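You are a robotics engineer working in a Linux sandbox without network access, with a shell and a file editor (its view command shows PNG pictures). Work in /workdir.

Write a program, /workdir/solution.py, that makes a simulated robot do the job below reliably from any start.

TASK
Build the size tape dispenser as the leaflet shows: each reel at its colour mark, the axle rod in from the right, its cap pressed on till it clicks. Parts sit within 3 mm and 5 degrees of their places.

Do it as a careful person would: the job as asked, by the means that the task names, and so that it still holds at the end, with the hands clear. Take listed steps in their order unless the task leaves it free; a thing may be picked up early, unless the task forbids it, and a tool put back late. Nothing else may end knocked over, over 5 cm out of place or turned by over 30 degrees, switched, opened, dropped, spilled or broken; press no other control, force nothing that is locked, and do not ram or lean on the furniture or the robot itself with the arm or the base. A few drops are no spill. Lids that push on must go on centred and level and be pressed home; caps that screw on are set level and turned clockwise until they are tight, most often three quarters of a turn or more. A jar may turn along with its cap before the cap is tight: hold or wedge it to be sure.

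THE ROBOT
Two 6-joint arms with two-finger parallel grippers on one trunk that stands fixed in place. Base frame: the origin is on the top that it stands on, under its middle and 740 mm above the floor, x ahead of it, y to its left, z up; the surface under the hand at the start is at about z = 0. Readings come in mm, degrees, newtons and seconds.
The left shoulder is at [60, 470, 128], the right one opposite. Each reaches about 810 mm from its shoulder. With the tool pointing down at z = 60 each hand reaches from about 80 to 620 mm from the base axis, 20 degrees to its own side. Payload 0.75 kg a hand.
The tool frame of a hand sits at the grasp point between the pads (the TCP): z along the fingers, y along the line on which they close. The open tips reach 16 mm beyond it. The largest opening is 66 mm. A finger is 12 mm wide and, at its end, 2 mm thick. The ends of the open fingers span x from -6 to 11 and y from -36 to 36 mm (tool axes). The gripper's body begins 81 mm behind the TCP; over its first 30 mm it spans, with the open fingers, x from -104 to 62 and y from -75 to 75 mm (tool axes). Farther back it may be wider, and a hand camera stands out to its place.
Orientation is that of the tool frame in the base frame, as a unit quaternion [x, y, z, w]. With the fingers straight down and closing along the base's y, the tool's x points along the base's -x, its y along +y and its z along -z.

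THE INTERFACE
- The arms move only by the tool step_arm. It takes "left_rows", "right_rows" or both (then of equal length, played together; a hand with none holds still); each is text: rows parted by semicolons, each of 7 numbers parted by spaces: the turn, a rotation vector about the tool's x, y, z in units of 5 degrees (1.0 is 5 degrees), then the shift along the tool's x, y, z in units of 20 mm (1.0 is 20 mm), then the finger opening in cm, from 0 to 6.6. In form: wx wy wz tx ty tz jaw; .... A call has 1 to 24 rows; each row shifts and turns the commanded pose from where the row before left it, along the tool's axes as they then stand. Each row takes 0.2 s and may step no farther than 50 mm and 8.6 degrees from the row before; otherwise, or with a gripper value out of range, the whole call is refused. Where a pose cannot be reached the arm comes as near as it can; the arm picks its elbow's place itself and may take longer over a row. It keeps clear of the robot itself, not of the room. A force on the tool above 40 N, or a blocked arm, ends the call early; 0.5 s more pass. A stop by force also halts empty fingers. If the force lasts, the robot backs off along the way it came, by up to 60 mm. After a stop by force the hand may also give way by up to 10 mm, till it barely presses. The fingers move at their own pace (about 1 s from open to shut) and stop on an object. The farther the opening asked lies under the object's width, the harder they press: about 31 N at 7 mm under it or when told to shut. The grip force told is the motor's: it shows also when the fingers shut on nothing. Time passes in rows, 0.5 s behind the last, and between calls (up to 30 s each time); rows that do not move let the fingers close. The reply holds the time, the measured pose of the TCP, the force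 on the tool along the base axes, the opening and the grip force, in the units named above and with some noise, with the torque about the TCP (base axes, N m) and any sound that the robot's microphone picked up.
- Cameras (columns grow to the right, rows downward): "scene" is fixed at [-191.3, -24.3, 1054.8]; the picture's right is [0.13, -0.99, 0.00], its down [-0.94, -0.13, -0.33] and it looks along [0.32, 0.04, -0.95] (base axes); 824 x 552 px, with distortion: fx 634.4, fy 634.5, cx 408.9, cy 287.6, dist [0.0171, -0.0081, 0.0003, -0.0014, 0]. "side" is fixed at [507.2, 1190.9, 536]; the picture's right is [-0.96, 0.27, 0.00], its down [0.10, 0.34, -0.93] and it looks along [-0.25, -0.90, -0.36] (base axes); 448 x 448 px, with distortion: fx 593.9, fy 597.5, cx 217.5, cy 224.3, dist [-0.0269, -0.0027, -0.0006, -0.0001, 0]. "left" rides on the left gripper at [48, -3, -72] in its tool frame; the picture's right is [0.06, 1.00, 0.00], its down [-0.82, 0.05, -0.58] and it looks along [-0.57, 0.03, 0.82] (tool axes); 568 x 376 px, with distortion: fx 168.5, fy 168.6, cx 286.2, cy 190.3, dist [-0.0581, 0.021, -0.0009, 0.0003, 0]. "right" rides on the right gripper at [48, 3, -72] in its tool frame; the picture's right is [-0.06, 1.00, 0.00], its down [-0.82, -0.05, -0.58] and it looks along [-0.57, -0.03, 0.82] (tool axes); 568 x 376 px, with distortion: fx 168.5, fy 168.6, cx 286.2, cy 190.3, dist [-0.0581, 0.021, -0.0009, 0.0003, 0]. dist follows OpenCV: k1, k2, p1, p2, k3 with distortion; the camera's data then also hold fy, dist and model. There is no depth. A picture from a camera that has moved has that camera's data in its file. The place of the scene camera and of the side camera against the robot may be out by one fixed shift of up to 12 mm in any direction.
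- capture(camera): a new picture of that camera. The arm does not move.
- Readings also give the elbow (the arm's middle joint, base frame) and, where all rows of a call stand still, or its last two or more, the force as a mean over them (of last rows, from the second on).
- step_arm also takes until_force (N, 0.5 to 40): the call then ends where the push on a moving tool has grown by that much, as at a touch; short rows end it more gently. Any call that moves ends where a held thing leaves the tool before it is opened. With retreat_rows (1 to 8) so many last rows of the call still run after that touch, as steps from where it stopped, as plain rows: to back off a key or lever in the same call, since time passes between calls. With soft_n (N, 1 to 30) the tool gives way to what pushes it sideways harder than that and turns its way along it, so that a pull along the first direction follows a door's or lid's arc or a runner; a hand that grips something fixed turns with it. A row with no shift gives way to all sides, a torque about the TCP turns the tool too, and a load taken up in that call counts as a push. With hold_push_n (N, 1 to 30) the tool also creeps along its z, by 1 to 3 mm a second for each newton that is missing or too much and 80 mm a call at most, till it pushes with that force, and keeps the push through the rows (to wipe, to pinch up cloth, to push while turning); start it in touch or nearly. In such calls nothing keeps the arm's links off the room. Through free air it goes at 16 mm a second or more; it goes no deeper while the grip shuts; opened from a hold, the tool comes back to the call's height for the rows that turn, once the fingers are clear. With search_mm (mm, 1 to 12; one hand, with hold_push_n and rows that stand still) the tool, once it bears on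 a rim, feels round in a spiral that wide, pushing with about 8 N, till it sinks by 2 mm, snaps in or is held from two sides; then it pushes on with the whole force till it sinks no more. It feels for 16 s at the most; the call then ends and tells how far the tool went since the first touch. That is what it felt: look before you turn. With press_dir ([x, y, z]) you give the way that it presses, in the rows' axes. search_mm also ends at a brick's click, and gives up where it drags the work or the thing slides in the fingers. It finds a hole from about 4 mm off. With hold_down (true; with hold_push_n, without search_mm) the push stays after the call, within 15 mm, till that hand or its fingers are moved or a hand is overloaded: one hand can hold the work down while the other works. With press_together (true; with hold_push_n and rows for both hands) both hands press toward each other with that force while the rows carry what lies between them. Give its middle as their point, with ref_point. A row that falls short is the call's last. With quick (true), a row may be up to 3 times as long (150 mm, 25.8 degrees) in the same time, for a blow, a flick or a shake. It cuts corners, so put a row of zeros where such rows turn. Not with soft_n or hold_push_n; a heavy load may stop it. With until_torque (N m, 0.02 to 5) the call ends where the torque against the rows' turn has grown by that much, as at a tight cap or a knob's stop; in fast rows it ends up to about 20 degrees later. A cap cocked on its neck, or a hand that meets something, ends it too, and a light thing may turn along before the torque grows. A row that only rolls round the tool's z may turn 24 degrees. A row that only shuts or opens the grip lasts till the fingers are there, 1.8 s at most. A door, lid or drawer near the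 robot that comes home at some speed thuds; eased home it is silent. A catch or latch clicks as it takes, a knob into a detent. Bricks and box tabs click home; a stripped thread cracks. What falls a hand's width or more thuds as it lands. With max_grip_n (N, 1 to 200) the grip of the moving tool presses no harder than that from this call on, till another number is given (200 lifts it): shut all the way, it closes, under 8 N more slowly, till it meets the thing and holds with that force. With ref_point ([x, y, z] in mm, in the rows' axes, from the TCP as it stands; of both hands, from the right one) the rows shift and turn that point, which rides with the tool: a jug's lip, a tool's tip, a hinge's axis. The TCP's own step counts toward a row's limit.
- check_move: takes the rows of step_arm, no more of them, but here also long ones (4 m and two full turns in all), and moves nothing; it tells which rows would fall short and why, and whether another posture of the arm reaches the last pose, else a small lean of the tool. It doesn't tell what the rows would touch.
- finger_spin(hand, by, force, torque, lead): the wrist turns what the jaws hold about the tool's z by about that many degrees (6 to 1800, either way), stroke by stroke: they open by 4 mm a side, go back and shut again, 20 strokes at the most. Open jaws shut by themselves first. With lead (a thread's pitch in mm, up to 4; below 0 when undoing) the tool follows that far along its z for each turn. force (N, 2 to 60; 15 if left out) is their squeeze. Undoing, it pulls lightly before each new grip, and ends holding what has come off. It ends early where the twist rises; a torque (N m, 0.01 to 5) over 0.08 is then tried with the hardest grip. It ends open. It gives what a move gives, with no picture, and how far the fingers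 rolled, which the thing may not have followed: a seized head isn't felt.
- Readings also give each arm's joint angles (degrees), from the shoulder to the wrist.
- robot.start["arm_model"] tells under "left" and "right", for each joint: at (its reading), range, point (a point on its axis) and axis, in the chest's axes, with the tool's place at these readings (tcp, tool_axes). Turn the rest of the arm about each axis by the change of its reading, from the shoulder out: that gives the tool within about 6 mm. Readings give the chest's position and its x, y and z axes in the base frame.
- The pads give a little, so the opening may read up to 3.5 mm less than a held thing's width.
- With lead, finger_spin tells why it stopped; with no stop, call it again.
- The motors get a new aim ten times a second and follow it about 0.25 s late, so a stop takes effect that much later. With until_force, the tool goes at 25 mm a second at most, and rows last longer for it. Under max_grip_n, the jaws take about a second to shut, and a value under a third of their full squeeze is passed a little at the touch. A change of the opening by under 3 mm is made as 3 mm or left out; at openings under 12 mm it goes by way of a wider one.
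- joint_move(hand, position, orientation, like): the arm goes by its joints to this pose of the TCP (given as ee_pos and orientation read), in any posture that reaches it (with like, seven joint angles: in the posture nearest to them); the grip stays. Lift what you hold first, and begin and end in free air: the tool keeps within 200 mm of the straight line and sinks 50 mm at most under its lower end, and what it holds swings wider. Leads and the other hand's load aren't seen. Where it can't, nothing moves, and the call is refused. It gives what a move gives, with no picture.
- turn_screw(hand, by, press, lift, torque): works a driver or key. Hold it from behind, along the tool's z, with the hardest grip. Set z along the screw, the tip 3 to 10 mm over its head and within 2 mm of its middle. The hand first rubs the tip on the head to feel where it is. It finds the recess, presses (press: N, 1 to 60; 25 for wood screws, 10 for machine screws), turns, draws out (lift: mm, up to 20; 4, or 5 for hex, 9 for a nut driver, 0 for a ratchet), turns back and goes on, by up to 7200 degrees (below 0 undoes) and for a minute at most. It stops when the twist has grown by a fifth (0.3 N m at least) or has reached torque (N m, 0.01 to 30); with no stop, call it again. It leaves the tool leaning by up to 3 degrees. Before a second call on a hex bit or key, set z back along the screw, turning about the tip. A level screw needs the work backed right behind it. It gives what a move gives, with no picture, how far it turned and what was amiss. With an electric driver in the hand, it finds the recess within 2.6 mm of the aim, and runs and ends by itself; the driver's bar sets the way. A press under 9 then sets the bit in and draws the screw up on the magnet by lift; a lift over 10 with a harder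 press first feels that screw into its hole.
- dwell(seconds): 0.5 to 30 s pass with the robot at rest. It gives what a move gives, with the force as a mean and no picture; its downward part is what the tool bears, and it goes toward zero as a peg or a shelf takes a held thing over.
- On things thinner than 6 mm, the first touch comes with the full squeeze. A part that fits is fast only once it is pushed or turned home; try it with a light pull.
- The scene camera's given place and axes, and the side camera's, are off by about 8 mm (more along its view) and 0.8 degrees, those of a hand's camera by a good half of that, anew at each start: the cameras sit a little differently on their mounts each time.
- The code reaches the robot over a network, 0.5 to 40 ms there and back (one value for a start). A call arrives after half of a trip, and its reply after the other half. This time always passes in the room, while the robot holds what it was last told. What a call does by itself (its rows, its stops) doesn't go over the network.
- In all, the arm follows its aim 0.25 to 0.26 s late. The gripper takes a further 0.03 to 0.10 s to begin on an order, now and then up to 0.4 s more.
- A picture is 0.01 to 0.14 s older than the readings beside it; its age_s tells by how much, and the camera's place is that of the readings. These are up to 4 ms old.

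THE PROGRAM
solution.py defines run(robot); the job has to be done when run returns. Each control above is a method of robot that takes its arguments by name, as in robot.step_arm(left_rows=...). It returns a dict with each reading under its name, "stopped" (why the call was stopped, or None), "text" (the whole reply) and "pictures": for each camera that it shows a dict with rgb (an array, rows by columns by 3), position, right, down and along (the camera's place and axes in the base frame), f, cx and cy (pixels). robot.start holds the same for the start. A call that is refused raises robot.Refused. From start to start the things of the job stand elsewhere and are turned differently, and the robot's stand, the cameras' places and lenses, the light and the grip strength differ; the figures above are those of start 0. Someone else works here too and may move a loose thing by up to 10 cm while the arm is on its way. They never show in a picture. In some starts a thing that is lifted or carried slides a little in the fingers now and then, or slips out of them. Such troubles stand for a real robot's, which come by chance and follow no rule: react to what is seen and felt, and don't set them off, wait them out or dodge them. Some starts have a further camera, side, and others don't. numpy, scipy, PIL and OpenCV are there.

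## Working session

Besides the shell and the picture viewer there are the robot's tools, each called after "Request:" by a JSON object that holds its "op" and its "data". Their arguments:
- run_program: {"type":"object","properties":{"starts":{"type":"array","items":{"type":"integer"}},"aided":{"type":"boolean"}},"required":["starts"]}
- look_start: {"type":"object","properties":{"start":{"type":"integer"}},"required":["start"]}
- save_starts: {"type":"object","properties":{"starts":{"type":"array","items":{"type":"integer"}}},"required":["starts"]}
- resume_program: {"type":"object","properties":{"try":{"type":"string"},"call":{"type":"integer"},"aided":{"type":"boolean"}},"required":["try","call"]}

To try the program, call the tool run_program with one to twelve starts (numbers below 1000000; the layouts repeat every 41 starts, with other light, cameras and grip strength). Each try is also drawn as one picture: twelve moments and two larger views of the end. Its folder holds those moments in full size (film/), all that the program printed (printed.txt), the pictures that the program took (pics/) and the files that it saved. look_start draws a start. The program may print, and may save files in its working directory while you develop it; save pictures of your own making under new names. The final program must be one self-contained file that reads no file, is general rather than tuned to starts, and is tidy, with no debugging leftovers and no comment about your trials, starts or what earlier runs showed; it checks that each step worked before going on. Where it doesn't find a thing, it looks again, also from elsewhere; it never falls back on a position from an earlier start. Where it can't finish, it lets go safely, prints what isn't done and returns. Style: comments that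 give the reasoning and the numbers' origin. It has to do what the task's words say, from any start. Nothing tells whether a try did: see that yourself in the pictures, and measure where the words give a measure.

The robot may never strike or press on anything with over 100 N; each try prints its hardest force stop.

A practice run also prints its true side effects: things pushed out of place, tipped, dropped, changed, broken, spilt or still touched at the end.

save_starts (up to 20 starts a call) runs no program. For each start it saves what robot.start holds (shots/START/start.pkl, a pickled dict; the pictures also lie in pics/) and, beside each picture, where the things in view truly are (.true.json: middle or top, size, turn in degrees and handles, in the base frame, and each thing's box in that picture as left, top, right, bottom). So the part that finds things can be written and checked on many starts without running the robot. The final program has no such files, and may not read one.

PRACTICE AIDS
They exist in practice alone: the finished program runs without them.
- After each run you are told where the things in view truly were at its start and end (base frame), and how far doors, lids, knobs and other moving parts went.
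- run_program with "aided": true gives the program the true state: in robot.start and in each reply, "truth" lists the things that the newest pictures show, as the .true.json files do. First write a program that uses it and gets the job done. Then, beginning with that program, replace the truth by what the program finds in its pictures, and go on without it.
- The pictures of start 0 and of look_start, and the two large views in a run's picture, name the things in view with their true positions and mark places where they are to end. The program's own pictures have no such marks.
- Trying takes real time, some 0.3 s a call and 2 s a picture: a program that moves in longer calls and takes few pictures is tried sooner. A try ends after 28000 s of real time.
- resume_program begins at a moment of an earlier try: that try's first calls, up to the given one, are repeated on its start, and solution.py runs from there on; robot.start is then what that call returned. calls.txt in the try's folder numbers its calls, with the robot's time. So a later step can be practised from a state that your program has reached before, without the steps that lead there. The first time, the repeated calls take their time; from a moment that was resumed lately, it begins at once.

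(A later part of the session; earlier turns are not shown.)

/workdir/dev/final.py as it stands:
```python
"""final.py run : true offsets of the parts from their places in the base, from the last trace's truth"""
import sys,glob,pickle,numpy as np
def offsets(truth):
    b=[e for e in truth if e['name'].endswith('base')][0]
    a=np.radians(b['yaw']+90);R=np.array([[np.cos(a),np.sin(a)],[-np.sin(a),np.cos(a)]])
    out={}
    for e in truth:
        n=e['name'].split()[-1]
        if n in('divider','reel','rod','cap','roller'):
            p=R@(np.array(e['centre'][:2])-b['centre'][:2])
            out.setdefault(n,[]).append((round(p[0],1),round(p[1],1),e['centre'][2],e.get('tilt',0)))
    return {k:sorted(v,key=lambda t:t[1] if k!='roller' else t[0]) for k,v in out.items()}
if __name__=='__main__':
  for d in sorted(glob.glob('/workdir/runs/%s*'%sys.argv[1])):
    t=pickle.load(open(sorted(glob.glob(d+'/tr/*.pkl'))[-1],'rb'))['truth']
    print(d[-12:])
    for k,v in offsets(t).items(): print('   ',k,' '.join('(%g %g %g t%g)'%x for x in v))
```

```bash
cd /workdir; cat src/80_job.py
```

```text
# ---------------------------------------------------------------------------
# The leaflet's steps
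# ---------------------------------------------------------------------------

def end_grasps(tilts, past, preferred=0):
    """For a round part that stands on end: from all sides, tilted from its axis. With a tilt
    below 0 the camera is on the low side. The fingertips reach this far past its middle."""
    return [(((tilt - preferred) / 60) ** 2, inv(LYING) @ turn('z', yaw) @ turn('y', tilt) @ DOWN @ shift(-3, 0, past - 16))
            for tilt in tilts for yaw in range(0, 360, 20)]


def side_grasp(y, side, tilt, past, x=3.0):
    """For a round part that lies level: from above, y along it, the camera toward -side * y."""
    return shift(y=y) @ turn('z', 90 * side) @ turn('y', tilt) @ DOWN @ shift(-x, 0, past - 16)


def slant_of(part):
    """The tilt of the hand that holds a round part, counted as in end_grasps."""
    x, _, z = part.local[:3, 1] * -np.sign(part.local[2, 1])
    return np.degrees(np.arctan2(x, -z))


def all_round(T):
    return [turn('z', yaw) @ T for yaw in range(0, 360, 30)]


REEL_GRASP = side_grasp(0, 1, 0, 2.5, 0.5)
SLANT = -46                 # a hand so tilted from a part's axis clears the table with it upright and level
FINGERTIPS = (-3, 0, 16)    # the corner that leads when the shut fingers push
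FULL = TIP - KNOB           # how deep the rod goes in
IN_SLOT = (2, 1, 2.5, 1.5, 2, 0.5)
BAR_IN_HAND = (0.3, 2, 1, 2, 0, 0.7)


class Assembly(Bench):
    def goal(self, part, x=0.0, y=0.0, z=0.0):
        """The pose of the hand that holds a part this far from its place."""
        return self.base.T @ shift(x, y, z) @ part.place @ inv(part.local)

    def offset(self, part):
        """How far a part is from its place: mm along and degrees about the base's axes."""
        T = inv(self.base.T @ part.place) @ part.T
        if part.shape is not DIVIDER:
            T = spun(T @ turn('z', 180 * (T[1, 1] < 0)), UP)
        return pose_step(T)

    def grasp(self, arm, part, G, doubt, aside=0.0):
        """Takes hold of a part that sits in the holder, on the board or in the base."""
        self.use(arm)
        arm.jaw = min(part.width + 20, OPEN)
        self.travel(arm, arm.within_reach(shift(z=38) @ part.T @ shift(y=aside) @ G))
        seen = self.see(arm, part.on, part, doubt)
        arm.line(arm.within_reach(shift(z=38) @ part.T @ G))
        try:
            self.take(arm, part, part.T @ G)
        except Trouble:
            if not seen:
                part.lose()
            raise

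    def draw(self, arm):
        """Lifts a part out of its slot or its notches, slowly while they still guide it."""
        start = arm.T
        arm.line(shift(z=8) @ start, 3, touching=True)
        arm.line(arm.within_reach(shift(z=22) @ start), 6)

    def let_go(self, arm, part, opening, place):
        arm.line(arm.T, touching=True)      # takes the push off
        arm.grip(opening)
        part.put(self.base.T @ place, self.base)

    def align(self, arm, part, place, points, doubt):
        """Brings the points of the held part to within 2.5 mm of where place() puts them, by sight."""
        for _ in range(4):
            self.see(arm, self.base, part, doubt)
            T, points_in_hand = place() @ inv(part.local), apply(part.local, points)
            if arm.miss(T, points_in_hand, UP) < 2.5:
                break
            arm.settle(T, 1.5, points_in_hand)
        return points_in_hand

    # ----- dividers -----

    def divider_grasp(self, arm, places):
        """How to hold a divider so that the arm reaches it at all these places, with the cost.

        The hand leans toward the robot, in the divider's plane: the arm reaches
        farther so, and the camera sees the near edge down to the slot.
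        """
        grasps = [(((lean - 18) / 35) ** 2, shift(z=29) @ turn('y', -lean) @ DOWN @ shift(x=-2))
                  for lean in (0, 9, 18, 27, 36)]
        return best_of((cost + sum(self.strain(arm, T @ G) for T in places), G) for cost, G in grasps)

    def slot(self, y, height=0.0):
        return self.base.T @ shift(AXLE_X, y, AXLE_Z + height)

    def insert_divider(self, arm, part, y):
        """Lowers the held divider into a slot, whose mouth lies 10.5 mm above its floor."""
        def goal(height, off=(0, 0)):
            return self.slot(y, height) @ shift(*off) @ inv(part.local)

        def height():
            return apply(inv(self.slot(y)), part.T[:3, 3])[2]

        self.travel(arm, arm.within_reach(goal(30)))
        # The slot's chamfers take it from 1.3 mm off, which the arm misses now and then.
        for off in ((0, 0), (0, 0), (0, 1), (0, -1), (1.5, 0), (-1.5, 0), (0, 1.8), (0, -1.8)):
            feet = self.align(arm, part, lambda: self.slot(y, 20), [(-50, 0, -40), (50, 0, -40)],
                              (2, 0.3, 1.5, 0.4, 1.5, 0.4))
            arm.line(goal(17.5, off))
            arm.settle(goal(15, off), 0.9, feet)
            arm.line(goal(9.5, off), 3, touching=True)
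            # Each press also slides it back over the slot from wherever it has strayed to.
            for _ in range(3):
                note('miss', pose_step(inv(self.slot(y)) @ part.T))
                if height() > 7:
                    arm.press(goal(height() - 2, off), -3 * UP, feet.mean(0))
            if height() < 8:
                break
            arm.line(goal(20))
        else:
            raise Trouble('the divider does not enter its slot')
        for _ in range(2):
            arm.press(goal(max(height() - 5, 0), off), -4 * UP, feet.mean(0))
        note('down', pose_step(inv(self.slot(y)) @ part.T), arm.force)
        self.let_go(arm, part, 24, shift(AXLE_X, y, AXLE_Z))
        self.lift(arm, 38, 12)

    def seat_divider(self, part):
        """The dividers lie on the left. Those for slots beyond the left arm's reach are
        stood in a nearer slot, and the right arm takes them on from there."""
        if self.rod.on is self.base:
            raise Trouble('a divider sits askew on the rod')
        y = part.place[1, 3]
        taken = [other.place[1, 3] for other in self.dividers if other.on is self.base and other is not part]
        free = sorted(set(SLOTS) - set(taken), key=lambda s: abs(s - y))

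        def stops(arm):
            return [s for s in free
                    if s == y or self.divider_grasp(self.other(arm), [self.slot(s), self.slot(y)])[0] < np.inf]

        for _ in range(2):
            if part.on not in self.arms:
                plans = [(*self.divider_grasp(arm, [part.T, self.slot(s)]), arm, s) for arm in self.arms for s in stops(arm)]
                cost, G, arm, _ = best_of((cost + abs(s - y), G, arm, s) for cost, G, arm, s in plans)
                if cost == np.inf:
                    raise Trouble('no arm reaches both the divider and its slot')
                # Seen edge on, a divider does not show how high or askew it sits.
                self.grasp(arm, part, G, IN_SLOT, 40 * arm.sign)
                self.draw(arm)
            arm = part.on
            stop = max(stops(arm), key=lambda s: min(arm.room(self.slot(s) @ inv(part.local)), -1.5))
            self.insert_divider(arm, part, stop)
            if stop == y:
                break

    # ----- reels -----

    def fetch_slanted(self, arm, part):
        """Takes a part that stands on end with the hand slanted, so that a quarter turn lays
        its axis level. If there is no room for that, it is first carried to a free place."""
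        height = part.shape.points[:, 1].max()
        slanted = end_grasps([SLANT], height - 7, SLANT)
        anyhow = end_grasps([0, -15, 15, -30, 30, SLANT], height - 6.5)
        if part.on is None and self.choose(arm, part, slanted)[0] > 2.0:
            self.fetch(min(self.arms, key=lambda a: self.choose(a, part, anyhow)[0]), part, anyhow)
        if part.on is not None and (part.on is not arm or abs(slant_of(part) - SLANT) > 10):
            helper = part.on
            self.set_down(helper, part, (190, 260 * arm.sign) if arm is helper else (170, 70),
                          all_round(turn('x', -90 * np.sign(part.local[2, 1]))),
                          lambda P: self.choose(arm, part, slanted, pose(P[:3, 3]) @ LYING)[0])
            part.put(pose(part.T[:3, 3]) @ LYING)
            self.lift(helper, 40, 12)
        if part.on is None:
            self.fetch(arm, part, slanted)

    def stand_reel(self, arm, part):
        """Stands the held reel on the table and, with the open fingers keeping it from
        rolling off, swings the hand upright about it and takes it again."""
        G = REEL_GRASP
        self.set_down(arm, part, (200, 230 * arm.sign), all_round(np.eye(4)),
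                      lambda P: self.effort(arm, [P @ inv(part.local), P @ G], OPEN))
        arm.line(shift(z=2) @ part.T @ G, 14, about=inv(G)[:3, 3])
        if not self.look_at(arm.picture(), part, (4, 2, 1.5, 1, 0, 3)):
            part.lose()
            raise Trouble('the %s did not stand' % part.name)
        self.take(arm, part, part.T @ G)
        self.lift(arm, 25)

    def upright_hold(self, arm, part):
        """The best way to hold a reel in its bay: the cost, and the reel's pose there. The fingers
        pass before and behind the reel; the hand may lean a little toward the robot for more reach."""
        poses = [self.base.T @ part.place @ turn('y', -lean) @ turn('z', yaw) for lean in (0, 8, 16) for yaw in (0, 180)]
        return best_of((self.effort(arm, [shift(z=25) @ P @ REEL_GRASP], OPEN, self.parts) + (1 - P[2, 2]) * 15, P)
                       for P in poses)

    def seat_reel(self, part):
        arm = min(self.arms, key=lambda a: self.upright_hold(a, part)[0] + 0.3 * (a is self.left))
        if part.on is self.base:
            return self.centre_reel(arm, part)
        if part.on is None and not part.flat:
            grasps = [(0, turn('z', yaw) @ REEL_GRASP) for yaw in (0, 180)]
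            arm = min(self.arms, key=lambda a: self.upright_hold(a, part)[0] + self.choose(a, part, grasps)[0])
            self.fetch(arm, part, grasps)
        if part.on is None or abs(slant_of(part)) < 70:
            self.fetch_slanted(arm, part)
        arm = part.on
        # A reel is the same from both ends, so its y may be counted either way.
        part.local = part.local @ turn('z', 180 * (part.local[0, 1] * inv(REEL_GRASP)[0, 1] < 0))
        if abs(slant_of(part)) < 70:
            self.stand_reel(arm, part)

        def place(height):
            return shift(z=height) @ self.upright_hold(arm, part)[1]

        # At 70 mm the reel is just above the dividers; at 25 it hangs between them, still clear of the ribs.
        self.use(arm)
        self.travel(arm, arm.within_reach(place(72) @ inv(part.local)))
        self.see(arm, self.base, part, IN_HAND)
        arm.settle(arm.within_reach(place(68) @ inv(part.local)), 1.5, [part.local[:3, 3]])
        self.approach(arm, place(25) @ inv(part.local))
        self.see(arm, self.base, part, IN_HAND)
        self.lower(arm, part, place(-1))
        self.let_go(arm, part, OPEN, part.place)
        self.lift(arm, 45)

    def centre_reel(self, arm, part):
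        """Slides a reel along its ribs to the middle of its bay; the rod may be through it."""
        if any(roller.on is self.base for roller in self.rollers):
            raise Trouble('the %s is off its mark, under the rollers' % part.name)
        P = self.upright_hold(arm, part)[1]
        part.put(pose(part.T[:3, 3], P[:3, :3]), self.base)
        self.grasp(arm, part, REEL_GRASP, (1, 2, 1, 2, 0, 2))
        arm.settle(self.upright_hold(arm, part)[1] @ inv(part.local), 0.6, [part.local[:3, 3]])
        self.let_go(arm, part, OPEN, part.place)
        self.lift(arm, 45)

    # ----- the rod and its cap -----

    def depth_of_rod(self):
        """How far the rod's tip is past the right divider's outer face."""
        return self.offset(self.rod)[1] + FULL

    def watch(self):
        """The left hand looks down on the base, to tell if it gives way to the rod."""
        self.left.jaw = OPEN
        self.travel(self.left, self.base.T @ shift(AXLE_X, FACE + 45, 85) @ side_grasp(0, 1, 25, 0))
        self.see(self.left, self.base)

    def start_rod(self, part):
        """Threads the rod through three dividers: with less, its knob's weight would lever one of them up."""
        arm = self.right
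        if part.on is not arm:
            places = [self.base.T @ shift(y=depth - FULL) @ part.place for depth in (-8, 124)]
            grasps = [(sum(self.strain(arm, P @ G) for P in places), G)
                      for G in (side_grasp(0, 1, tilt, 5.5) for tilt in (-18, -24, -12))]
            if part.on is None:
                self.fetch(arm, part, grasps)
            else:
                G = best_of((cost + self.effort(arm, [part.T @ G], 26, [part]), G) for cost, G in grasps)[1]
                self.grasp(arm, part, G, IN_NOTCHES)
                self.draw(arm)

        def goal(depth, off):
            # An offset that finds the first hole makes up for a tilt in the fingers, which counts less farther in.
            x, z = np.multiply(off, 1 - max(depth, 0) / TIP)
            return self.goal(part, x, depth - FULL, z - 1)

        def push(depth, off):
            """Whether the rod goes in that far. Where it is blocked, the base slides away instead."""
            before = self.base.T
            arm.line(goal(depth, off), 6, touching=True)
            self.see(self.left, self.base)
            note('pushed', depth, self.depth_of_rod(), self.offset(part), 'base', pose_step(inv(before) @ self.base.T), arm.force)
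            return self.depth_of_rod() > depth - 6.5 and (inv(before) @ self.base.T)[1, 3] < 3

        self.travel(arm, self.goal(part, 0, -20 - FULL))
        self.watch()
        # The countersink takes the tip from 3.5 mm off. Rather too low than too high: a divider
        # lifts a low rod into line, but a high rod lifts the divider.
        for off in ((0, -1), (0, -4), (0, 2), (3, -1), (-3, -1), (2.5, -4), (-2.5, -4), (0, -7), (0, 5)):
            self.look_at(arm.picture(), part, BAR_IN_HAND)
            arm.settle(goal(-6, off), 0.9, [apply(part.local, (0, TIP, 0))], self.base.T[:3, 1])
            if push(14, off) and push(30, off):
                break
            arm.line(goal(-14, off), 8)
        else:
            raise Trouble('the rod does not find the first hole')
        for hole, depth in ((42, 56), (56, 76), (84, 98), (98, 124)):
            for nudge in ((0, 0), (0, -2), (0, 2), (2, 0), (-2, 0)):
                if push(depth, np.add(off, nudge)):
                    break
                arm.line(goal(hole - 8, off), 6, touching=True)
            else:
                raise Trouble('the rod is blocked %d mm in' % hole)
        self.let_go(arm, part, 34, shift(y=self.depth_of_rod() - FULL) @ part.place)
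        self.lift(arm, 32, 12)

    def behind_knob(self, depth):
        """The right hand with its shut fingertips on the middle of the knob, the rod being that far in."""
        return self.base.T @ shift(y=depth - FULL) @ self.rod.place @ side_grasp(KNOB_END, 1, -38, 0, FINGERTIPS[0])

    def seat_rod(self, part):
        """Pushes the knob home with the shut fingertips, which leaves the rod free to find the last holes."""
        arm = self.right
        if part.on is not self.base:
            self.start_rod(part)
        arm.jaw = 0
        self.travel(arm, shift(z=12) @ self.behind_knob(self.depth_of_rod() - 18))
        self.watch()
        if not self.see(arm, self.base, part, (0.4, 4, 1, 0.7, 0, 0.2)):
            raise Trouble('the rod is not seen in the dividers')
        arm.settle(self.behind_knob(self.depth_of_rod() - 5), 1.5, [FINGERTIPS])
        for depth in (140, 160, FULL - 8, FULL + 1):
            if depth > self.depth_of_rod():
                arm.line(self.behind_knob(depth), 6, touching=True)
                self.see(self.left, self.base)
                short = apply(inv(self.base.T @ part.place) @ arm.T, FINGERTIPS)[1] - KNOB_END
                part.put(self.base.T @ shift(y=min(short, 0)) @ part.place, self.base)
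                note('pushed', depth, self.depth_of_rod(), arm.force)
                if self.depth_of_rod() < depth - 7:
                    raise Trouble('the rod is blocked %d mm in' % self.depth_of_rod())
        arm.line(self.behind_knob(FULL - 12), 8)

    def press_together(self, force, goals, points):
        """Both hands go to their goals while a push toward each other, along the rod, builds up or fades."""
        rows = {}
        for arm, T, point in zip(self.arms, goals, points):
            aims = arm.pressing(T, -arm.sign * force * self.base.T[:3, 1], point, 4)
            rows[arm.side + '_rows'], arm.aim = arm.rows(aims), aims[-1]
        reply = self.robot.step_arm(**rows)
        for arm in self.arms:
            arm.read(reply)
            if reply['stopped']:
                arm.aim, arm.bent = arm.q.copy(), np.zeros(6)
        return not reply['stopped']

    def squeeze(self, left):
        """Presses the cap and the knob together, harder and harder, till the cap snaps on.

        It snaps only if it is centred on the pin within a millimetre or two, so what the
        hands drift off the rod's line under the load is made good at every step.
        """
        along, starts = self.base.T[:3, 1], (left, self.right.T)
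        points, trims = (self.cap.local[:3, 3], FINGERTIPS), np.zeros((2, 3))
        # It takes about 12 N; with the joints' friction, more than 24 would set off the robot's stop.
        for force in (4, 7, 10, 13, 16, 20, 24):
            moved = np.array([apply(arm.T, p) - apply(T, p) for arm, T, p in zip(self.arms, starts, points)])
            due = np.outer([(moved[0] - moved[1]) @ along, 0], along)
            trims += 0.5 * (due - moved)
            went_on = self.press_together(force, [shift(*d) @ T for d, T in zip(due + trims, starts)], points)
            note('squeeze', force, self.left.force, self.right.force, moved.ravel())
            if not went_on or self.snapped() or norm(moved - due, axis=1).max() > 6:
                break
        self.press_together(0, [arm.T for arm in self.arms], points)

    def snapped(self):
        return any('snap' in sound or 'click' in sound for sound in self.left.heard + self.right.heard)

    def cap_gap(self):
        """How far the held cap is seen to be from its place, along the rod."""
        self.see(self.left, self.base, self.cap, (0.4, 2, 2, 3, 0, 1))
        note('cap', self.offset(self.cap), 'hold', pose_step(self.cap.local)[:3])
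        return self.offset(self.cap)[1]

    def press_cap(self, part):
        """The left hand presses the cap on while the right backs the knob."""
        self.travel(self.left, self.goal(part, y=24))
        self.right.jaw = 0
        self.travel(self.right, shift(z=12) @ self.behind_knob(FULL - 16))
        self.left.heard.clear()
        self.right.heard.clear()
        for x, z in ((0, 0), (0, 0), (0, 0), (0, 1.5), (0, -1.5), (1.5, 0), (-1.5, 0), (0, 0), (0, 3), (0, -3)):
            self.right.line(self.behind_knob(FULL - 10))
            self.see(self.right, self.base)
            self.right.settle(self.behind_knob(FULL - 6), 1.0, [FINGERTIPS])
            self.right.line(self.behind_knob(FULL), 3, touching=True)
            self.cap_gap()
            # The pin goes 12 mm into the cap, so a cap that gets nearer than that has it inside.
            self.left.settle(self.goal(part, x, 15.5, z), 0.7, [part.local[:3, 3]], self.base.T[:3, 1])
            self.left.line(self.goal(part, x, 6, z), 3, touching=True)
            y = self.cap_gap()
            if y < 9.5:
                self.squeeze(self.goal(part, x / 2, y, z / 2))
            if self.snapped():
                break
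            self.left.line(self.goal(part, y=20), 5)
        else:
            raise Trouble('the cap does not snap on')
        self.right.line(self.behind_knob(FULL - 15), 8)

    def seat_cap(self, part):
        arm = self.left
        if part.on is self.base:
            self.grasp(arm, part, side_grasp(0, 1, 90 + SLANT, 3), (1, 3, 1, 2, 0, 2))
        else:
            self.fetch_slanted(arm, part)
            checkpoint(self, 'capheld')
            self.press_cap(part)
        # The dividers can lean, which leaves the capped rod some 5 mm of play; it belongs in the middle.
        for _ in range(3):
            if abs(self.cap_gap()) < 1:
                break
            arm.line(shift(*-self.offset(part)[1] * self.base.T[:3, 1]) @ arm.T, 1.5, touching=True)
        self.let_go(arm, part, 44, part.place)
        arm.line(arm.T @ shift(z=-30), 10)

    # ----- rollers -----

    def seat_roller(self, part):
        """Lays a roller in a row of notches, gripping it over one of the two middle bays."""
        def place(height):
            return self.base.T @ shift(z=height) @ part.place

        def grasps(arm):
            for y in (21, -21):
                for side in (1, -1):
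                    for tilt in (0, -15, -30, -42, 15, 30):
                        G = side_grasp(y, side, tilt, 4.5)
                        # The nearer collar should be in the picture, to show how far the roller has slid.
                        collar = apply(inv(G @ arm.mount), (0, -95 * side, 0))
                        cost = self.effort(arm, [place(16) @ G], 24, [part]) + (collar[1] < -collar[2]) + (tilt / 90) ** 2
                        yield from ((cost, turn('z', flip) @ G) for flip in (0, 180))

        if part.on not in self.arms:
            options = {arm: list(grasps(arm)) for arm in self.arms}
            # In the base, the fingers' room has been reckoned already, with the roller lifted.
            at = part.T if part.on is not self.base else shift(z=16) @ part.T
            cost, G, arm = best_of((*self.choose(arm, part, options[arm], at), arm) for arm in self.arms)
            if cost == np.inf:
                raise Trouble('there is no way to hold the roller')
            if part.on is None:
                self.fetch(arm, part, options[arm])
            else:
                self.grasp(arm, part, G, IN_NOTCHES)
                self.draw(arm)
        arm = part.on
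        part.local = min((part.local @ turn('z', flip) for flip in (0, 180)), key=lambda local: min(
            (norm(pose_step(local @ G)[3:]) + norm(pose_step(local @ G)[:3]) + 20 * cost for cost, G in list(grasps(arm))[::2])))
        self.use(arm)
        self.travel(arm, arm.within_reach(self.goal(part, z=28)))
        # The notches are 12 mm deep, so a roller lower than 5 is in all of them.
        for x in (0, 0, 1, -1, 0, 2, -2):
            ends = self.align(arm, part, lambda: place(22), [(0, -FACE, 0), (0, FACE, 0)], BAR_IN_HAND)
            arm.settle(self.goal(part, x, 0, 16.5), 1.0, ends)
            arm.line(self.goal(part, x, 0, 5), 3, touching=True)
            note('miss', self.offset(part))
            arm.press(self.goal(part, x, 0, 2), -2.5 * UP, (0, 0, 12))
            note('down', self.offset(part))
            if self.offset(part)[2] < 5:
                break
            arm.line(self.goal(part, z=22))
        else:
            raise Trouble('the roller does not enter the notches')
        self.let_go(arm, part, 22, part.place)
        self.lift(arm, 30)
```

```bash
cd /workdir; cat src/90_run.py; cat dev/resume.sh; cat dev/fin.py; cat dev/tv.py; cat dev/off.py
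```

```text
# ---------------------------------------------------------------------------
# The whole job: each step is checked by sight, and tried again where it failed
# ---------------------------------------------------------------------------

# For each kind of part: how far off its check looks for it, and how far off it may be seen (mm and
# degrees). The limits leave the measurement's own error inside the 3 mm and 5 degrees that are asked
# for; where slots and holes hold a part, they only have to tell a seated part from one that is not.
CHECKS = dict(divider=(IN_SLOT, (2.5, 3.5, 2.8, 5.5, 2.5, 3)),
              reel=((1.5, 3, 1.5, 2, 0, 2), (2.5, 2, 3, 4, 180, 4)),
              rod=((0.7, 3, 0.7, 0.3, 0, 0.3), (3, 5, 3, 3, 180, 3)),
              cap=((1, 3, 1, 2, 0, 2), (3, 2, 3, 6, 180, 6)),
              roller=((0.4, 3, 1.5, 0.7, 0, 0.2), (2, 2.6, 4, 3, 180, 3)))
MOST_TRIES = 6


class Job(Assembly):
    def steps(self):
        """The parts in the leaflet's order, each with its place and the step that puts it there."""
        reels = [self.reels[colour] for colour in self.colours]
        # The reels rest on their ribs and the rod in its holes, a little under the holes' middle.
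        yield from ((part, shift(AXLE_X, y, AXLE_Z), self.seat_divider) for part, y in zip(self.dividers, SLOTS))
        yield from ((part, shift(AXLE_X, y, AXLE_Z - 0.4), self.seat_reel) for part, y in zip(reels, BAYS))
        yield self.rod, shift(AXLE_X, -FACE - KNOB, AXLE_Z - 0.4), self.seat_rod
        yield self.cap, shift(AXLE_X, FACE + 11.7, AXLE_Z - 0.5), self.seat_cap
        yield from ((part, shift(x, 0, NOTCH_Z), self.seat_roller) for part, x in zip(self.rollers, NOTCHES))

    def sits(self, part):
        """Looks from above whether a part is in its place."""
        kind = part.name.split()[-1]
        doubt, limits = CHECKS[kind]
        x, y = part.place[:2, 3]
        # A divider and the two ends are seen from the side; a reel's faces show best edge on.
        views = dict(divider=(y + 45, y - 45), reel=(y,), rod=(-FACE - 35,), cap=(FACE + 35,), roller=(0,))[kind]
        options = [(self.strain(arm, T) + norm((T - arm.T)[:3, 3]) / 100 + ((lean - 18) / 35) ** 2, arm, T)
                   for arm in self.arms for y in views for lean in (0, 18, 36)
                   for T in [self.base.T @ shift(x + 8, y, OVERHEAD + 20) @ turn('y', -lean) @ DOWN]]
        cost, arm, T = best_of(options)
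        if cost == np.inf:
            raise Trouble('no hand gets a view of the %s' % part.name)
        self.use(arm)
        arm.jaw = OPEN
        self.travel(arm, T)
        seen = self.see(arm, self.base, part, doubt)
        note('check', part.name, seen, self.offset(part))
        if not seen or (np.abs(self.offset(part)) > limits).any():
            return False
        part.put(self.base.T @ shift(y=self.offset(part)[1] * (kind != 'divider')) @ part.place, self.base)
        return True

    def back_off(self, arm):
        """After a trouble: sees what the hand still holds, and frees it from what it touches."""
        arm.read(self.robot.dwell(seconds=1.5))
        load = self.load(arm)
        if load is not None and arm.gap < load.width / 2:
            note('DROPPED', load.name, load.T[:3, 3])
            load.lose()
            arm.grip(30)
        elif load is None and arm.jaw == 0 and arm.gap > 3:
            arm.grip(arm.gap + 14)
        elif load in (self.rod, self.cap):
            x, y, z = self.offset(load)[:3]
            out = 25 - y if load is self.cap else -20 - FULL - y
            if np.hypot(x, z) < 15 and out * arm.sign > 0:
                arm.line(shift(*out * self.base.T[:3, 1]) @ arm.T, 6, touching=True)

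    def build(self):
        tries, troubled = {}, True
        while True:
            part = None
            try:
                if troubled:
                    for arm in self.arms:
                        self.back_off(arm)
                    self.survey()
                    troubled = False
                steps = []
                for other, other.place, step in self.steps():
                    # One that is in the base but will not come right does not hold up the rest.
                    if not other.seated and (other.on is not self.base or tries.get(other, 0) < MOST_TRIES):
                        steps.append((other, step))
                if not steps:
                    return
                # What is in a hand comes first.
                part, step = min(steps, key=lambda entry: entry[0].on not in self.arms)
                for needed in (self.base, part, part.on):
                    if getattr(needed, 'lost', False):
                        raise Trouble('the %s is nowhere to be seen' % needed.name)
                if part.on is not self.base or not self.sits(part):
                    step(part)
                    if part is self.cap:
                        # The rod can drag a reel along, and the rollers will shut the reels in.
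                        for reel in self.reels.values():
                            reel.seated = False
                    if not self.sits(part):
                        raise Trouble('the %s does not sit right' % part.name)
                part.seated = True
                checkpoint(self, part.name.split()[0])
            except (Trouble, self.robot.Refused) as trouble:
                note('TROUBLE', trouble)
                tries[part], troubled = tries.get(part, 0) + 1, True
                if tries[part] >= MOST_TRIES and (part is None or part.on is not self.base):
                    raise
                # Whatever went wrong may have upset what was done before.
                for other in self.parts:
                    other.seated = False

    def finish(self):
        """Lays down what the hands still hold, and takes them out of the way."""
        for arm in self.arms:
            try:
                self.back_off(arm)
                load = self.load(arm)
                if load is not None:
                    self.set_down(arm, load, (200, 230 * arm.sign), all_round(pose(axes=load.T[:3, :3])))
                    self.lift(arm, 40)
                self.park(arm)
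            except (Trouble, self.robot.Refused) as trouble:
                print('The %s hand could not be put away: %s.' % (arm.side, trouble))


def run(robot):
    job = Job(robot)
    try:
        job.build()
    except (Trouble, robot.Refused) as trouble:
        print('Giving up: %s.' % trouble)
    job.finish()
    undone = [part.name for part in job.parts if part.width and not part.seated]
    print('Not seen in place: %s.' % ', '.join(undone) if undone else 'The dispenser is built.')
#!/bin/bash
# resume.sh extra.py checkpoint.pkl
cd /workdir; dev/build.sh $1; echo "STATE = '$(base64 -w0 $2)'" >> solution.py; echo "DEV['calls'] = $((10#$(basename $2 | cut -d_ -f2)))" >> solution.py
"""fin.py RUN : true end offsets, last checks and troubles"""
import sys,glob,pickle,re,os,numpy as np
from final import offsets
WANT=dict(divider=[(4,y,48) for y in(-84,-42,0,42,84)],reel=[(4,y,50) for y in(-63,-21,21,63)],rod=[(4,-2.5,50)],cap=[(4,98.5,50)],roller=[(-33,0,77),(41,0,77)])
def report(d,verbose=False):
    if not os.path.exists(d+'/end.pkl'): print(d[-12:],'no end'); return
    o=offsets(pickle.load(open(d+'/end.pkl','rb')));out=[]
    for k,w in WANT.items():
        v=o.get(k,[])
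        if len(v)!=len(w): out.append('%s %d seen'%(k,len(v)));continue
        e=np.array(v)[:,:3]-w;i=np.linalg.norm(e,axis=1).argmax()
        out.append('%s %s t%s'%(k,e[i].round(1).tolist(),max(abs(x[3]-90*(k!='divider')) for x in v)))
    log=open(d+'/log.txt').read()
    print(d.split('/')[-1],'; '.join(out))
    if verbose:
        for k in('rod','cap'):
            print('    ',re.findall(r'check %s .*'%k,log)[-1:],re.findall(r'fit %s (\S+)'%k,log)[-1:])
if __name__=='__main__':
    for d in sorted(glob.glob('/workdir/runs/%s*'%sys.argv[1])): report(d,'-v' in sys.argv)
"""tv.py run n [n...] : overlay of traces"""
from core import *
import core
from common import mont,save,glob,pickle
def loadtr(run,n):
    d=pickle.load(open(glob.glob('/workdir/runs/%s*/tr/%03d.pkl'%(run,n))[0],'rb'))
    pics=[]
    for p in d['pics']:
        q=Picture.__new__(Picture);q.__dict__.update(p)
        q.rgb=cv2.imdecode(p['png'],1);q.blind=np.unpackbits(p['blind'])[:q.height*q.width].reshape(q.height,q.width)>0
        q.features=cv2.GaussianBlur(q.rgb.astype(np.float32)@OPPONENT.T,(0,0),0.6);q._tints=None;pics.append(q)
    bodies=[]
    for b in d['bodies']:
        if isinstance(b['shape'],str): s=eval(b['shape'],core.__dict__)
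        else: s=Shape();s.__dict__.update(b['shape'])
        B=Body(s,b['T'],b['sigma'],None,b['used']);B.name=b['shape'] if isinstance(b['shape'],str) else '?';B.seen,B.match=b['seen'],b['match'];bodies.append(B)
    for b,B in zip(d['bodies'],bodies):
        if b['on']: B.on=(pics if b['on'][0]=='p' else bodies)[b['on'][1]]
    return pics,bodies,d
if __name__=='__main__':
    args=sys.argv[1:];raw='-r' in args;full='-f' in args;args=[a for a in args if a[0]!='-']
    ims=[];lab=[]
    for a in args:
        if not a.isdigit() or a is args[0]: run=a;continue
        pics,bodies,d=loadtr(run,int(a))
        for p in pics:
            im=overlay(p,bodies,3,(0,0,p.width,p.height) if full else None)
            if raw: im=(255*(p.rgb/255.)**(1/1.3)).astype(np.uint8)
            f=min(900/im.shape[1],640/im.shape[0]);ims.append(cv2.resize(im,None,fx=f,fy=f,interpolation=cv2.INTER_AREA if f<1 else cv2.INTER_CUBIC));lab.append(a+' '+d['tag'])
    mont(ims,2 if len(ims)>1 else 1,'a.png',lab=lab)
"""offline helpers: load a checkpoint"""
from core import *
import core,pickle,io,time
np.set_printoptions(precision=2, suppress=True, linewidth=220)
def note(*a): print(*a)
core.note=note; core.trace=lambda *a,**k:None
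def loadcp(path):
    class U(pickle.Unpickler):
        def persistent_load(self, name): return eval(name,core.__dict__)
    return U(open(path,'rb')).load()
def why(job,arm,T,gap,ignore=()):
    points = hand_points(gap); margins = np.where(points[:, 2] > -25, 2.5, 7.0); points=apply(T,points)
    r={'table':(points[:,2]-margins).min()}
    for p in job.parts+job.fixtures:
        if p not in ignore and p.on is not arm: r[p.name]=min(r.get(p.name,999),(p.shape.distance(apply(inv(p.T),points),30)-margins).min())
    return {k:round(float(v),1) for k,v in r.items() if v<16}
```

View /workdir/start0/pics/000_scene.png

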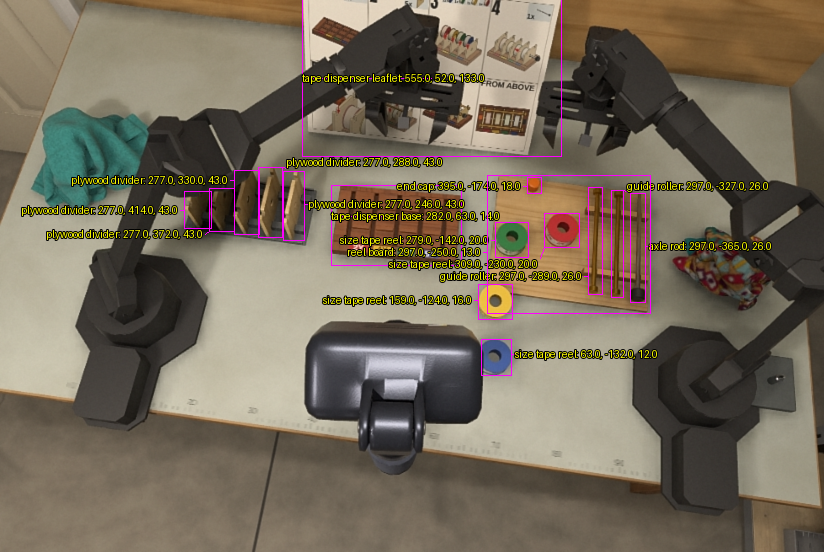

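```bash
cd /workdir; grep -n -E "TROUBLE|DROPPED|checkpoint|pushed|check rod|fit rod" runs/029_start53/log.txt | cut -c1-220 | head -60
```

```text
87:[137 234s] checkpoint divider
101:[169 273s] checkpoint divider
116:[204 311s] checkpoint divider
131:[239 351s] checkpoint divider
146:[274 392s] checkpoint divider
176:[357 505s] checkpoint red
197:[415 582s] checkpoint yellow
218:[470 662s] checkpoint green
239:[523 734s] checkpoint blue
241:[527 742s] fit rod 0.74 [ 0.22  0.02 -0.11 -0.01 -0.   -0.05]
245:[543 766s] fit rod 0.64 [ 0.12  0.   -0.58  0.16  0.   -0.01]
247:[547 769s] pushed 14 12.18 [  -0.34 -175.82   -2.04    0.04   -0.     -0.18] base [ 0.28 -0.01 -0.06  0.12 -0.03  0.02] [-7.5 -5.4 -0.6]
249:[550 773s] pushed 30 28.59 [   0.32 -159.41   -3.      0.07   -0.     -0.18] base [-0.03 -0.09  0.01 -0.07 -0.01 -0.05] [-7.2 -5.6  0.3]
251:[553 777s] pushed 56 54.29 [   0.18 -133.71   -2.6    -0.17   -0.      0.07] base [-0.14 -0.02  0.08 -0.04 -0.04 -0.07] [-7.3 -7.  -1.2]
253:[556 781s] pushed 76 75.15 [   0.2  -112.85   -2.65   -0.26    0.     -0.14] base [ 0.06  0.23  0.05 -0.01  0.03  0.08] [-7.6 -7.7 -0.6]
255:[559 785s] pushed 98 97.03 [  0.74 -90.97  -2.42  -0.34  -0.     0.01] base [-0.07 -0.01 -0.11  0.   -0.01 -0.04] [-7.7 -7.2  1.1]
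257:[562 790s] pushed 124 122.33 [  0.81 -65.67  -2.37  -0.59   0.    -0.22] base [ 0.05 -0.16  0.05  0.    0.01 -0.01] [ -7.9 -10.    1. ]
261:[573 803s] fit rod 0.38 [ 0.01 -4.22 -0.44  0.2   0.    0.  ]
262:[573 803s] TROUBLE the rod is not seen in the dividers
266:[583 824s] checkpoint divider
270:[586 829s] checkpoint divider
274:[589 834s] checkpoint divider
278:[592 840s] checkpoint divider
282:[595 845s] checkpoint divider
286:[598 852s] checkpoint red
290:[601 858s] checkpoint yellow
294:[604 863s] checkpoint green
298:[607 869s] checkpoint blue
301:[610 874s] fit rod 0.30 [ 0.03 -1.83 -0.05 -0.02 -0.    0.01]
302:[610 874s] check rod False [  0.   -65.67   0.    -0.    -0.     0.  ]
306:[618 894s] fit rod 0.00 [ 0. -0. -0.  0.  0.  0.]
307:[618 894s] TROUBLE the rod is not seen in the dividers
311:[628 914s] checkpoint divider
315:[631 919s] checkpoint divider
319:[634 925s] checkpoint divider
323:[637 931s] checkpoint divider
327:[640 936s] checkpoint divider
331:[643 942s] checkpoint red
335:[646 948s] checkpoint yellow
339:[649 953s] checkpoint green
343:[652 958s] checkpoint blue
346:[655 964s] fit rod 0.30 [ 0.04 -1.82 -0.03 -0.01 -0.   -0.01]
347:[655 964s] check rod False [ -0.   -65.67  -0.     0.    -0.     0.  ]
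351:[663 983s] fit rod 0.00 [ 0. -0. -0.  0. -0.  0.]
352:[663 983s] TROUBLE the rod is not seen in the dividers
356:[673 1004s] checkpoint divider
360:[676 1009s] checkpoint divider
364:[679 1014s] checkpoint divider
368:[682 1019s] checkpoint divider
372:[685 1024s] checkpoint divider
376:[688 1030s] checkpoint red
380:[691 1036s] checkpoint yellow
384:[694 1042s] checkpoint green
388:[697 1047s] checkpoint blue
391:[700 1053s] fit rod 0.30 [ 0.08 -1.92 -0.   -0.01 -0.   -0.01]
392:[700 1053s] check rod False [  0.   -65.67  -0.    -0.     0.     0.  ]
396:[708 1072s] fit rod 0.00 [-0.  0.  0. -0.  0. -0.]
397:[708 1072s] TROUBLE the rod is not seen in the dividers
401:[718 1093s] checkpoint divider
405:[721 1098s] checkpoint divider
```

```bash
cd /workdir; grep -n -E "TROUBLE|DROPPED|pushed|check rod|fit rod" runs/029_start52/log.txt | cut -c1-200 | head -32; echo; for s in 41 45 46 47 49 51 54 55; do echo == $s; grep -E "TROUBLE|DROPPED|wider" runs/029_start$s/log.txt | cut -c1-160 | head -8; done
```

```text
208:[385 540s] TROUBLE the left arm was stopped: stopped in row 2 (left hand): the held thing left the tool; the commanded pose is now the measured one
209:[386 542s] DROPPED red reel [184.97 227.92  96.19]
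237:[421 600s] TROUBLE the red reel is not where it was
342:[657 929s] fit rod 0.63 [ 0.17  0.04 -0.13 -0.01  0.   -0.04]
346:[673 952s] fit rod 0.64 [ 0.2   0.19 -0.11  0.54  0.    0.  ]
348:[680 958s] pushed 14 13.30 [  -0.29 -174.7     0.32    0.09    0.      0.29] base [ 0.2   0.23  0.01  0.04 -0.1   0.04] [-6.7 -6.4 -1.3]
350:[683 962s] pushed 30 29.68 [   0.27 -158.32   -0.53    0.03    0.      0.31] base [ 0.05 -0.13 -0.01 -0.01 -0.01 -0.01] [-4.8 -6.4 -0.6]
352:[686 966s] pushed 56 54.85 [   0.13 -133.15    0.15   -0.08   -0.      0.28] base [-0.21  0.03 -0.1   0.01  0.02 -0.05] [-5.2 -6.3 -0.9]
354:[689 970s] pushed 76 74.00 [   0.59 -114.     -1.      0.01    0.      0.19] base [ 0.16 -0.06  0.23 -0.03 -0.03 -0.03] [-5.7 -6.8 -1.3]
356:[692 974s] pushed 98 96.00 [ -0.14 -92.    -0.53  -0.12  -0.     0.15] base [-0.11  0.   -0.13  0.01  0.07  0.03] [-6.3 -8.4 -1.7]
358:[695 979s] pushed 124 123.72 [ -0.05 -64.28  -0.17  -0.24  -0.     0.17] base [ 0.1  -0.05  0.17 -0.02  0.01 -0.02] [-6.1 -9.2 -0.6]
362:[706 992s] fit rod 0.30 [-0.   -2.93 -0.3   0.13 -0.   -0.  ]
363:[706 992s] TROUBLE the rod is not seen in the dividers
402:[743 1060s] fit rod 0.23 [-0.44  1.23 -0.18  0.03  0.   -0.08]
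403:[743 1060s] check rod False [  0.   -64.28   0.     0.     0.    -0.  ]
407:[751 1078s] fit rod 0.00 [ 0.  0.  0. -0.  0.  0.]
408:[751 1078s] TROUBLE the rod is not seen in the dividers
447:[788 1146s] fit rod 0.23 [-0.54  1.28 -0.22  0.04  0.   -0.1 ]
448:[788 1146s] check rod False [  0.   -64.28   0.     0.     0.    -0.  ]
452:[796 1164s] fit rod 0.25 [ 0.01 -1.11 -0.09  0.04 -0.    0.  ]
453:[796 1164s] TROUBLE the rod is not seen in the dividers
492:[833 1231s] fit rod 0.22 [-0.16  0.01 -0.07  0.01  0.   -0.03]
493:[833 1231s] check rod False [  0.   -64.28   0.     0.     0.    -0.  ]
497:[841 1250s] fit rod 0.00 [ 0.  0. -0.  0. -0.  0.]
498:[841 1250s] TROUBLE the rod is not seen in the dividers
537:[878 1317s] fit rod 0.25 [-0.51  1.32 -0.21  0.04  0.   -0.08]
538:[878 1317s] check rod False [ -0.   -64.28   0.     0.     0.    -0.  ]
542:[886 1336s] fit rod 0.00 [ 0.  0.  0.  0. -0.  0.]
543:[886 1336s] TROUBLE the rod is not seen in the dividers
582:[923 1404s] fit rod 0.23 [-0.58  1.17 -0.23  0.05  0.   -0.11]
583:[923 1404s] check rod False [  0.   -64.28   0.     0.     0.    -0.  ]
587:[931 1422s] fit rod 0.00 [-0. -0.  0.  0.  0. -0.]

== 41
[543 792s] wider rod [ 0.39  9.74 -5.76  1.54  0.    0.03]
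== 45
[19 41s] TROUBLE the views of the base do not agree, as if it had been moved
[577 828s] wider rod [ 1.31  1.07 -3.53  0.51  0.    0.73]
[577 828s] TROUBLE the rod does not sit right
[621 916s] TROUBLE the base is not where it was
[667 1051s] TROUBLE the base is not where it was
[713 1187s] wider rod [-0.53 -2.41  1.25 -0.77 -0.    0.24]
[724 1199s] TROUBLE the rod is blocked 131 mm in
[768 1280s] TROUBLE the rod is not seen in the dividers
== 46
[480 673s] TROUBLE the blue reel does not sit right
== 47
[245 357s] wider divider [-1.27  0.24 -0.46  0.88 -2.37 -0.38]
[432 604s] TROUBLE the green reel does not sit right
[610 865s] TROUBLE the rod does not sit right
[804 1173s] TROUBLE the roller does not sit right
== 49
[108 194s] wider divider [ 1.08  0.49 -6.09  0.61  0.55 -0.42]
[208 311s] wider divider [ -2.46  -0.3  -10.08  -0.04   0.53  -0.32]
[236 341s] wider divider [ 2.84 -0.68  3.37 -1.73 -5.15 -0.2 ]
[236 341s] TROUBLE the divider does not sit right
[288 416s] TROUBLE the divider does not sit right
[489 697s] TROUBLE the yellow reel does not sit right
== 51
[119 208s] wider divider [-0.11 -0.    3.88 -2.23 -5.61  0.13]
[119 208s] TROUBLE the divider does not sit right
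[734 1021s] wider roller [-1.05  1.93 -5.37 -1.66 -0.   -0.59]
[754 1045s] TROUBLE the roller does not sit right
[801 1155s] wider roller [ 2.07  3.2  -1.03 -0.35 -0.    1.27]
[828 1189s] TROUBLE the roller does not sit right
[875 1301s] wider roller [ 2.49  0.07  0.05 -0.05 -0.    1.5 ]
[894 1322s] wider roller [-0.33  0.25  1.36 -0.82 -0.   -0.16]
== 54
[19 43s] TROUBLE the views of the base do not agree, as if it had been moved
[131 248s] wider divider [-5.96  0.26 -5.03  0.48 -6.8   0.19]
[202 315s] wider divider [11.67 -0.4   2.16 -0.62 -7.83 -0.11]
[222 336s] TROUBLE the divider does not enter its slot
[231 351s] wider divider [  5.31  -0.01  -2.11  -0.4  -10.77   0.37]
[309 427s] TROUBLE the divider does not enter its slot
[417 534s] TROUBLE the divider does not enter its slot
[507 627s] TROUBLE the divider does not enter its slot
== 55
[539 742s] TROUBLE the rod is not seen in the dividers
[584 826s] TROUBLE the rod is not seen in the dividers
[629 912s] TROUBLE the rod is not seen in the dividers
[823 1212s] wider roller [ 2.65  6.77 -5.33  1.4   0.02  2.06]
[838 1232s] TROUBLE the roller does not sit right
[876 1308s] wider cap [-3.15  3.2   6.05  9.76 -0.04  4.38]
[880 1318s] wider cap [ 3.27 -1.91 -3.09 -5.11 -0.03 -2.83]
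[888 1329s] wider cap [ 0.03 -2.98 -4.2  -9.34 -0.02 -3.87]
```

```bash
cd /workdir; for s in 41 45 46 47 49 51 54 55; do echo == $s; grep -E "check (roller|red|yellow|green|blue|cap|rod)" runs/029_start$s/log.txt | tail -8 | sed -E 's/\[[0-9]+ [0-9]+s\] check //; s/ +/ /g' | cut -c1-70 | tr '\n' ';'; echo; done; cd dev; python fin.py 029
```

```text
== 41
rod True [ 0.09 -0.21 -0.01 0.02 0. 0.02];cap True [-0.33 1.59 -0.22 -0.15 -0. 0.23];red reel True [-1.32 -0.18 0.71 0.13 0. 0.04];yellow reel True [-0.8 -0.17 0.71 0.03 -0. -0.01];green reel True [ 0.43 1.49 0.81 0.01 -0. -0.23];blue reel True [-0.44 -0.64 0.67 -0.37 0. -0.4 ];roller True [ 0.35 0.36 -0.18 0.11 0. 0. ];roller True [ 0.35 -0.33 -0.27 0.01 0. 0.01];
== 45
blue reel True [-1.2 -0.7 0.51 -0.27 0. -0.17];cap True [-1.08 0.91 -0.46 -0.19 -0. 0.12];red reel True [ 0.9 -0.34 1.32 -0.16 0. -0.17];yellow reel True [-0.84 -1.87 0.23 -0.15 0. -0.02];green reel True [ 0.29 0.04 0.39 -0.03 0. -0.08];blue reel True [-1.28 -0.65 0.35 -0.18 0. -0.31];roller True [ 0.1 -0.71 -0.55 -0.01 0. -0. ];roller True [-0.17 0.91 -0.58 -0.05 -0. 0.01];
== 46
rod True [ 0.29 -0.66 0.04 -0. -0. 0.06];cap True [-0.4 1.36 -0.27 -0.07 -0. 0.18];red reel True [-0.27 -0.83 0.79 -0.16 -0. 0.12];yellow reel True [-0.27 0.88 0.85 0.02 0. 0.07];green reel True [-0.41 -0.46 0.66 0.02 0. 0.06];blue reel True [ 0.21 1.54 0.21 -0.05 0. -0.05];roller True [ 0.24 1.91 -0.19 -0. -0. 0.02];roller True [ 0.35 -1.93 0.2 -0.22 -0. 0.02];
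== 47
yellow reel True [-0.87 0.12 0.44 0.83 -0. -0.53];green reel True [-0.99 -1.21 0.32 0.12 -0. -0.01];blue reel True [-0.35 -1.86 0.59 0.01 0. 0.12];rod True [-0.29 0.73 -0.15 0.04 -0. -0.05];cap True [-0.15 1.04 -0.35 -0.14 -0. 0.31];roller True [ 0.21 0.48 -0.43 0.07 -0. -0.02];roller True [ 0.3 -2.89 0.04 0.17 -0. -0.05];roller True [ 0.17 1.74 -0.58 0.24 -0. -0.02];
== 49
rod True [-0.19 -1.66 -0.13 0.02 -0. -0.03];cap True [-0.29 0.88 -0.09 -0.11 0. -0.03];red reel True [ 0.27 -1.46 0.82 0.08 0. 0.42];yellow reel True [-1.2 0.55 0.58 -0.11 0. -0.13];green reel True [-0.61 -0.31 0.24 0.05 -0. -0. ];blue reel True [-0.47 -0.42 0.2 -0.51 -0. 0.01];roller True [ 0.24 -0.48 0.06 -0.09 0. -0.01];roller True [ 0.17 2.45 -0.35 -0.03 -0. 0.02];
== 51
yellow reel True [-0.35 0.32 1.23 -0.25 -0. 0.23];green reel True [-0.4 -1.34 0.41 -0.08 0. -0.32];blue reel True [-0.47 -0.53 0.71 0.12 0. 0.05];rod True [ 0.23 -4.49 0.05 -0.01 -0. 0.03];cap True [-0.4 0.89 -0.09 -0.09 0. -0.09];roller True [ 0.16 -1.91 -0.63 -0.14 -0. 0.01];roller True [ 0.82 -5.38 5. 4.23 -0. -0.03];roller True [ 0.21 0.37 -0.29 0.1 -0. -0. ];
== 54
rod True [ 0.05 -1.75 0.01 0. 0. 0.01];cap True [-0.82 0.95 -0.31 -0.13 -0. 0.43];red reel True [ 0.51 1.22 0.99 -0.6 0. -0.15];yellow reel True [-0.05 1.1 0.65 -0. -0. 0.16];green reel True [-0.92 1.22 0.27 0.26 -0. -0.03];blue reel True [ 0.89 -0.6 1.01 -0.25 -0. 0.06];roller True [ 0.28 1.13 -0.51 -0.22 -0. 0.03];roller True [ 0.31 -1.12 -0.68 -0.54 -0. 0.06];
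== 55
yellow reel True [-0.43 0.88 0.91 -0.39 0. -0.26];green reel True [-0.1 0.52 0.98 0.29 -0. -0.11];blue reel True [ 0.09 -0.82 0.99 -0.27 -0. 0.06];rod True [-0.29 -4.6 -0.1 0. -0. -0.05];cap True [-0.71 0.83 -0.4 0.23 -0. -0.27];roller True [-0.25 -3.65 -0.18 0.03 -0. -0.04];roller True [-0.38 -1.15 -0.57 0.09 -0. -0.03];roller True [ 0.14 -2.57 -0.1 -0.15 0. -0.01];
029_start41 divider [0.4, 0.9, 0.0] t0; reel [2.0, 1.7, 0.0] t0; rod [-0.1, 1.3, -1.0] t0; cap [0.2, 1.4, -1.0] t0; roller [0.1, 0.9, 0.0] t0
029_start44 divider [1.0, 0.0, 0.0] t0; reel [-164.0, -206.0, -22.0] t90; rod [6.0, -412.5, -24.0] t0; cap [204.0, -349.5, -40.0] t90; roller [-31.0, -377.0, -51.0] t0
029_start45 divider [-1.1, -0.1, 0.0] t0; reel [-0.3, -2.1, -1.0] t0; rod [-0.1, 0.4, -1.0] t0; cap [-1.5, 0.5, -1.0] t0; roller [-1.0, 0.2, 0.0] t0
029_start46 divider [1.2, -1.1, 0.0] t1; reel [1.4, -1.2, 0.0] t0; rod [0.8, 0.1, -1.0] t0; cap [1.6, 0.4, -1.0] t0; roller [0.7, -2.2, 0.0] t0
029_start47 divider [0.1, 0.9, 0.0] t1; reel [-0.7, -0.8, -1.0] t0; rod [0.3, -0.1, -1.0] t0; cap [0.7, 0.5, -1.0] t0; roller [-0.4, 2.5, 0.0] t0
029_start48 divider [0.3, -1.1, 0.0] t2; reel [-1.1, -1.3, -1.0] t0; rod [-0.5, -0.3, -1.0] t0; cap [96.1, -387.6, -40.0] t90; roller [-31.2, -378.9, -51.0] t0
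029_start49 divider [1.0, -2.0, 0.0] t2; reel [2.0, -2.0, 0.0] t0; rod [1.0, -0.5, -1.0] t0; cap [1.0, 0.5, -1.0] t0; roller [0.0, 2.0, 0.0] t0
029_start51 divider [-0.4, 0.7, 0.0] t0; reel [1.1, 1.3, 0.0] t0; rod [0.4, 0.1, -1.0] t0; cap [0.2, 1.1, -1.0] t0; roller [-0.3, -2.4, 0.0] t0
029_start52 divider [-7.7, -5.2, 14.0] t14; reel [-7.3, -3.9, 5.0] t12; rod [1.3, -95.8, -4.0] t12; cap [-9.3, 36.2, 0.0] t0; roller [50.8, -326.8, -51.0] t0
029_start53 divider [11.7, -17.6, 16.0] t14; reel [15.0, -23.0, 13.0] t14; rod [-1.5, -87.0, -2.0] t14; cap [-77.2, 158.3, -39.0] t3; roller [-44.8, -356.6, -51.0] t0
029_start54 divider [1.0, 0.0, 0.0] t0; reel [2.0, 0.0, 0.0] t0; rod [1.0, -0.5, -1.0] t0; cap [0.0, 0.5, -1.0] t0; roller [0.0, -2.0, 0.0] t0
029_start55 divider [-1.0, -1.0, 0.0] t3; reel [1.0, 0.0, -1.0] t0; rod [-1.0, -0.5, -1.0] t0; cap [-1.0, 0.5, -1.0] t0; roller [0.0, -3.0, 0.0] t0
```

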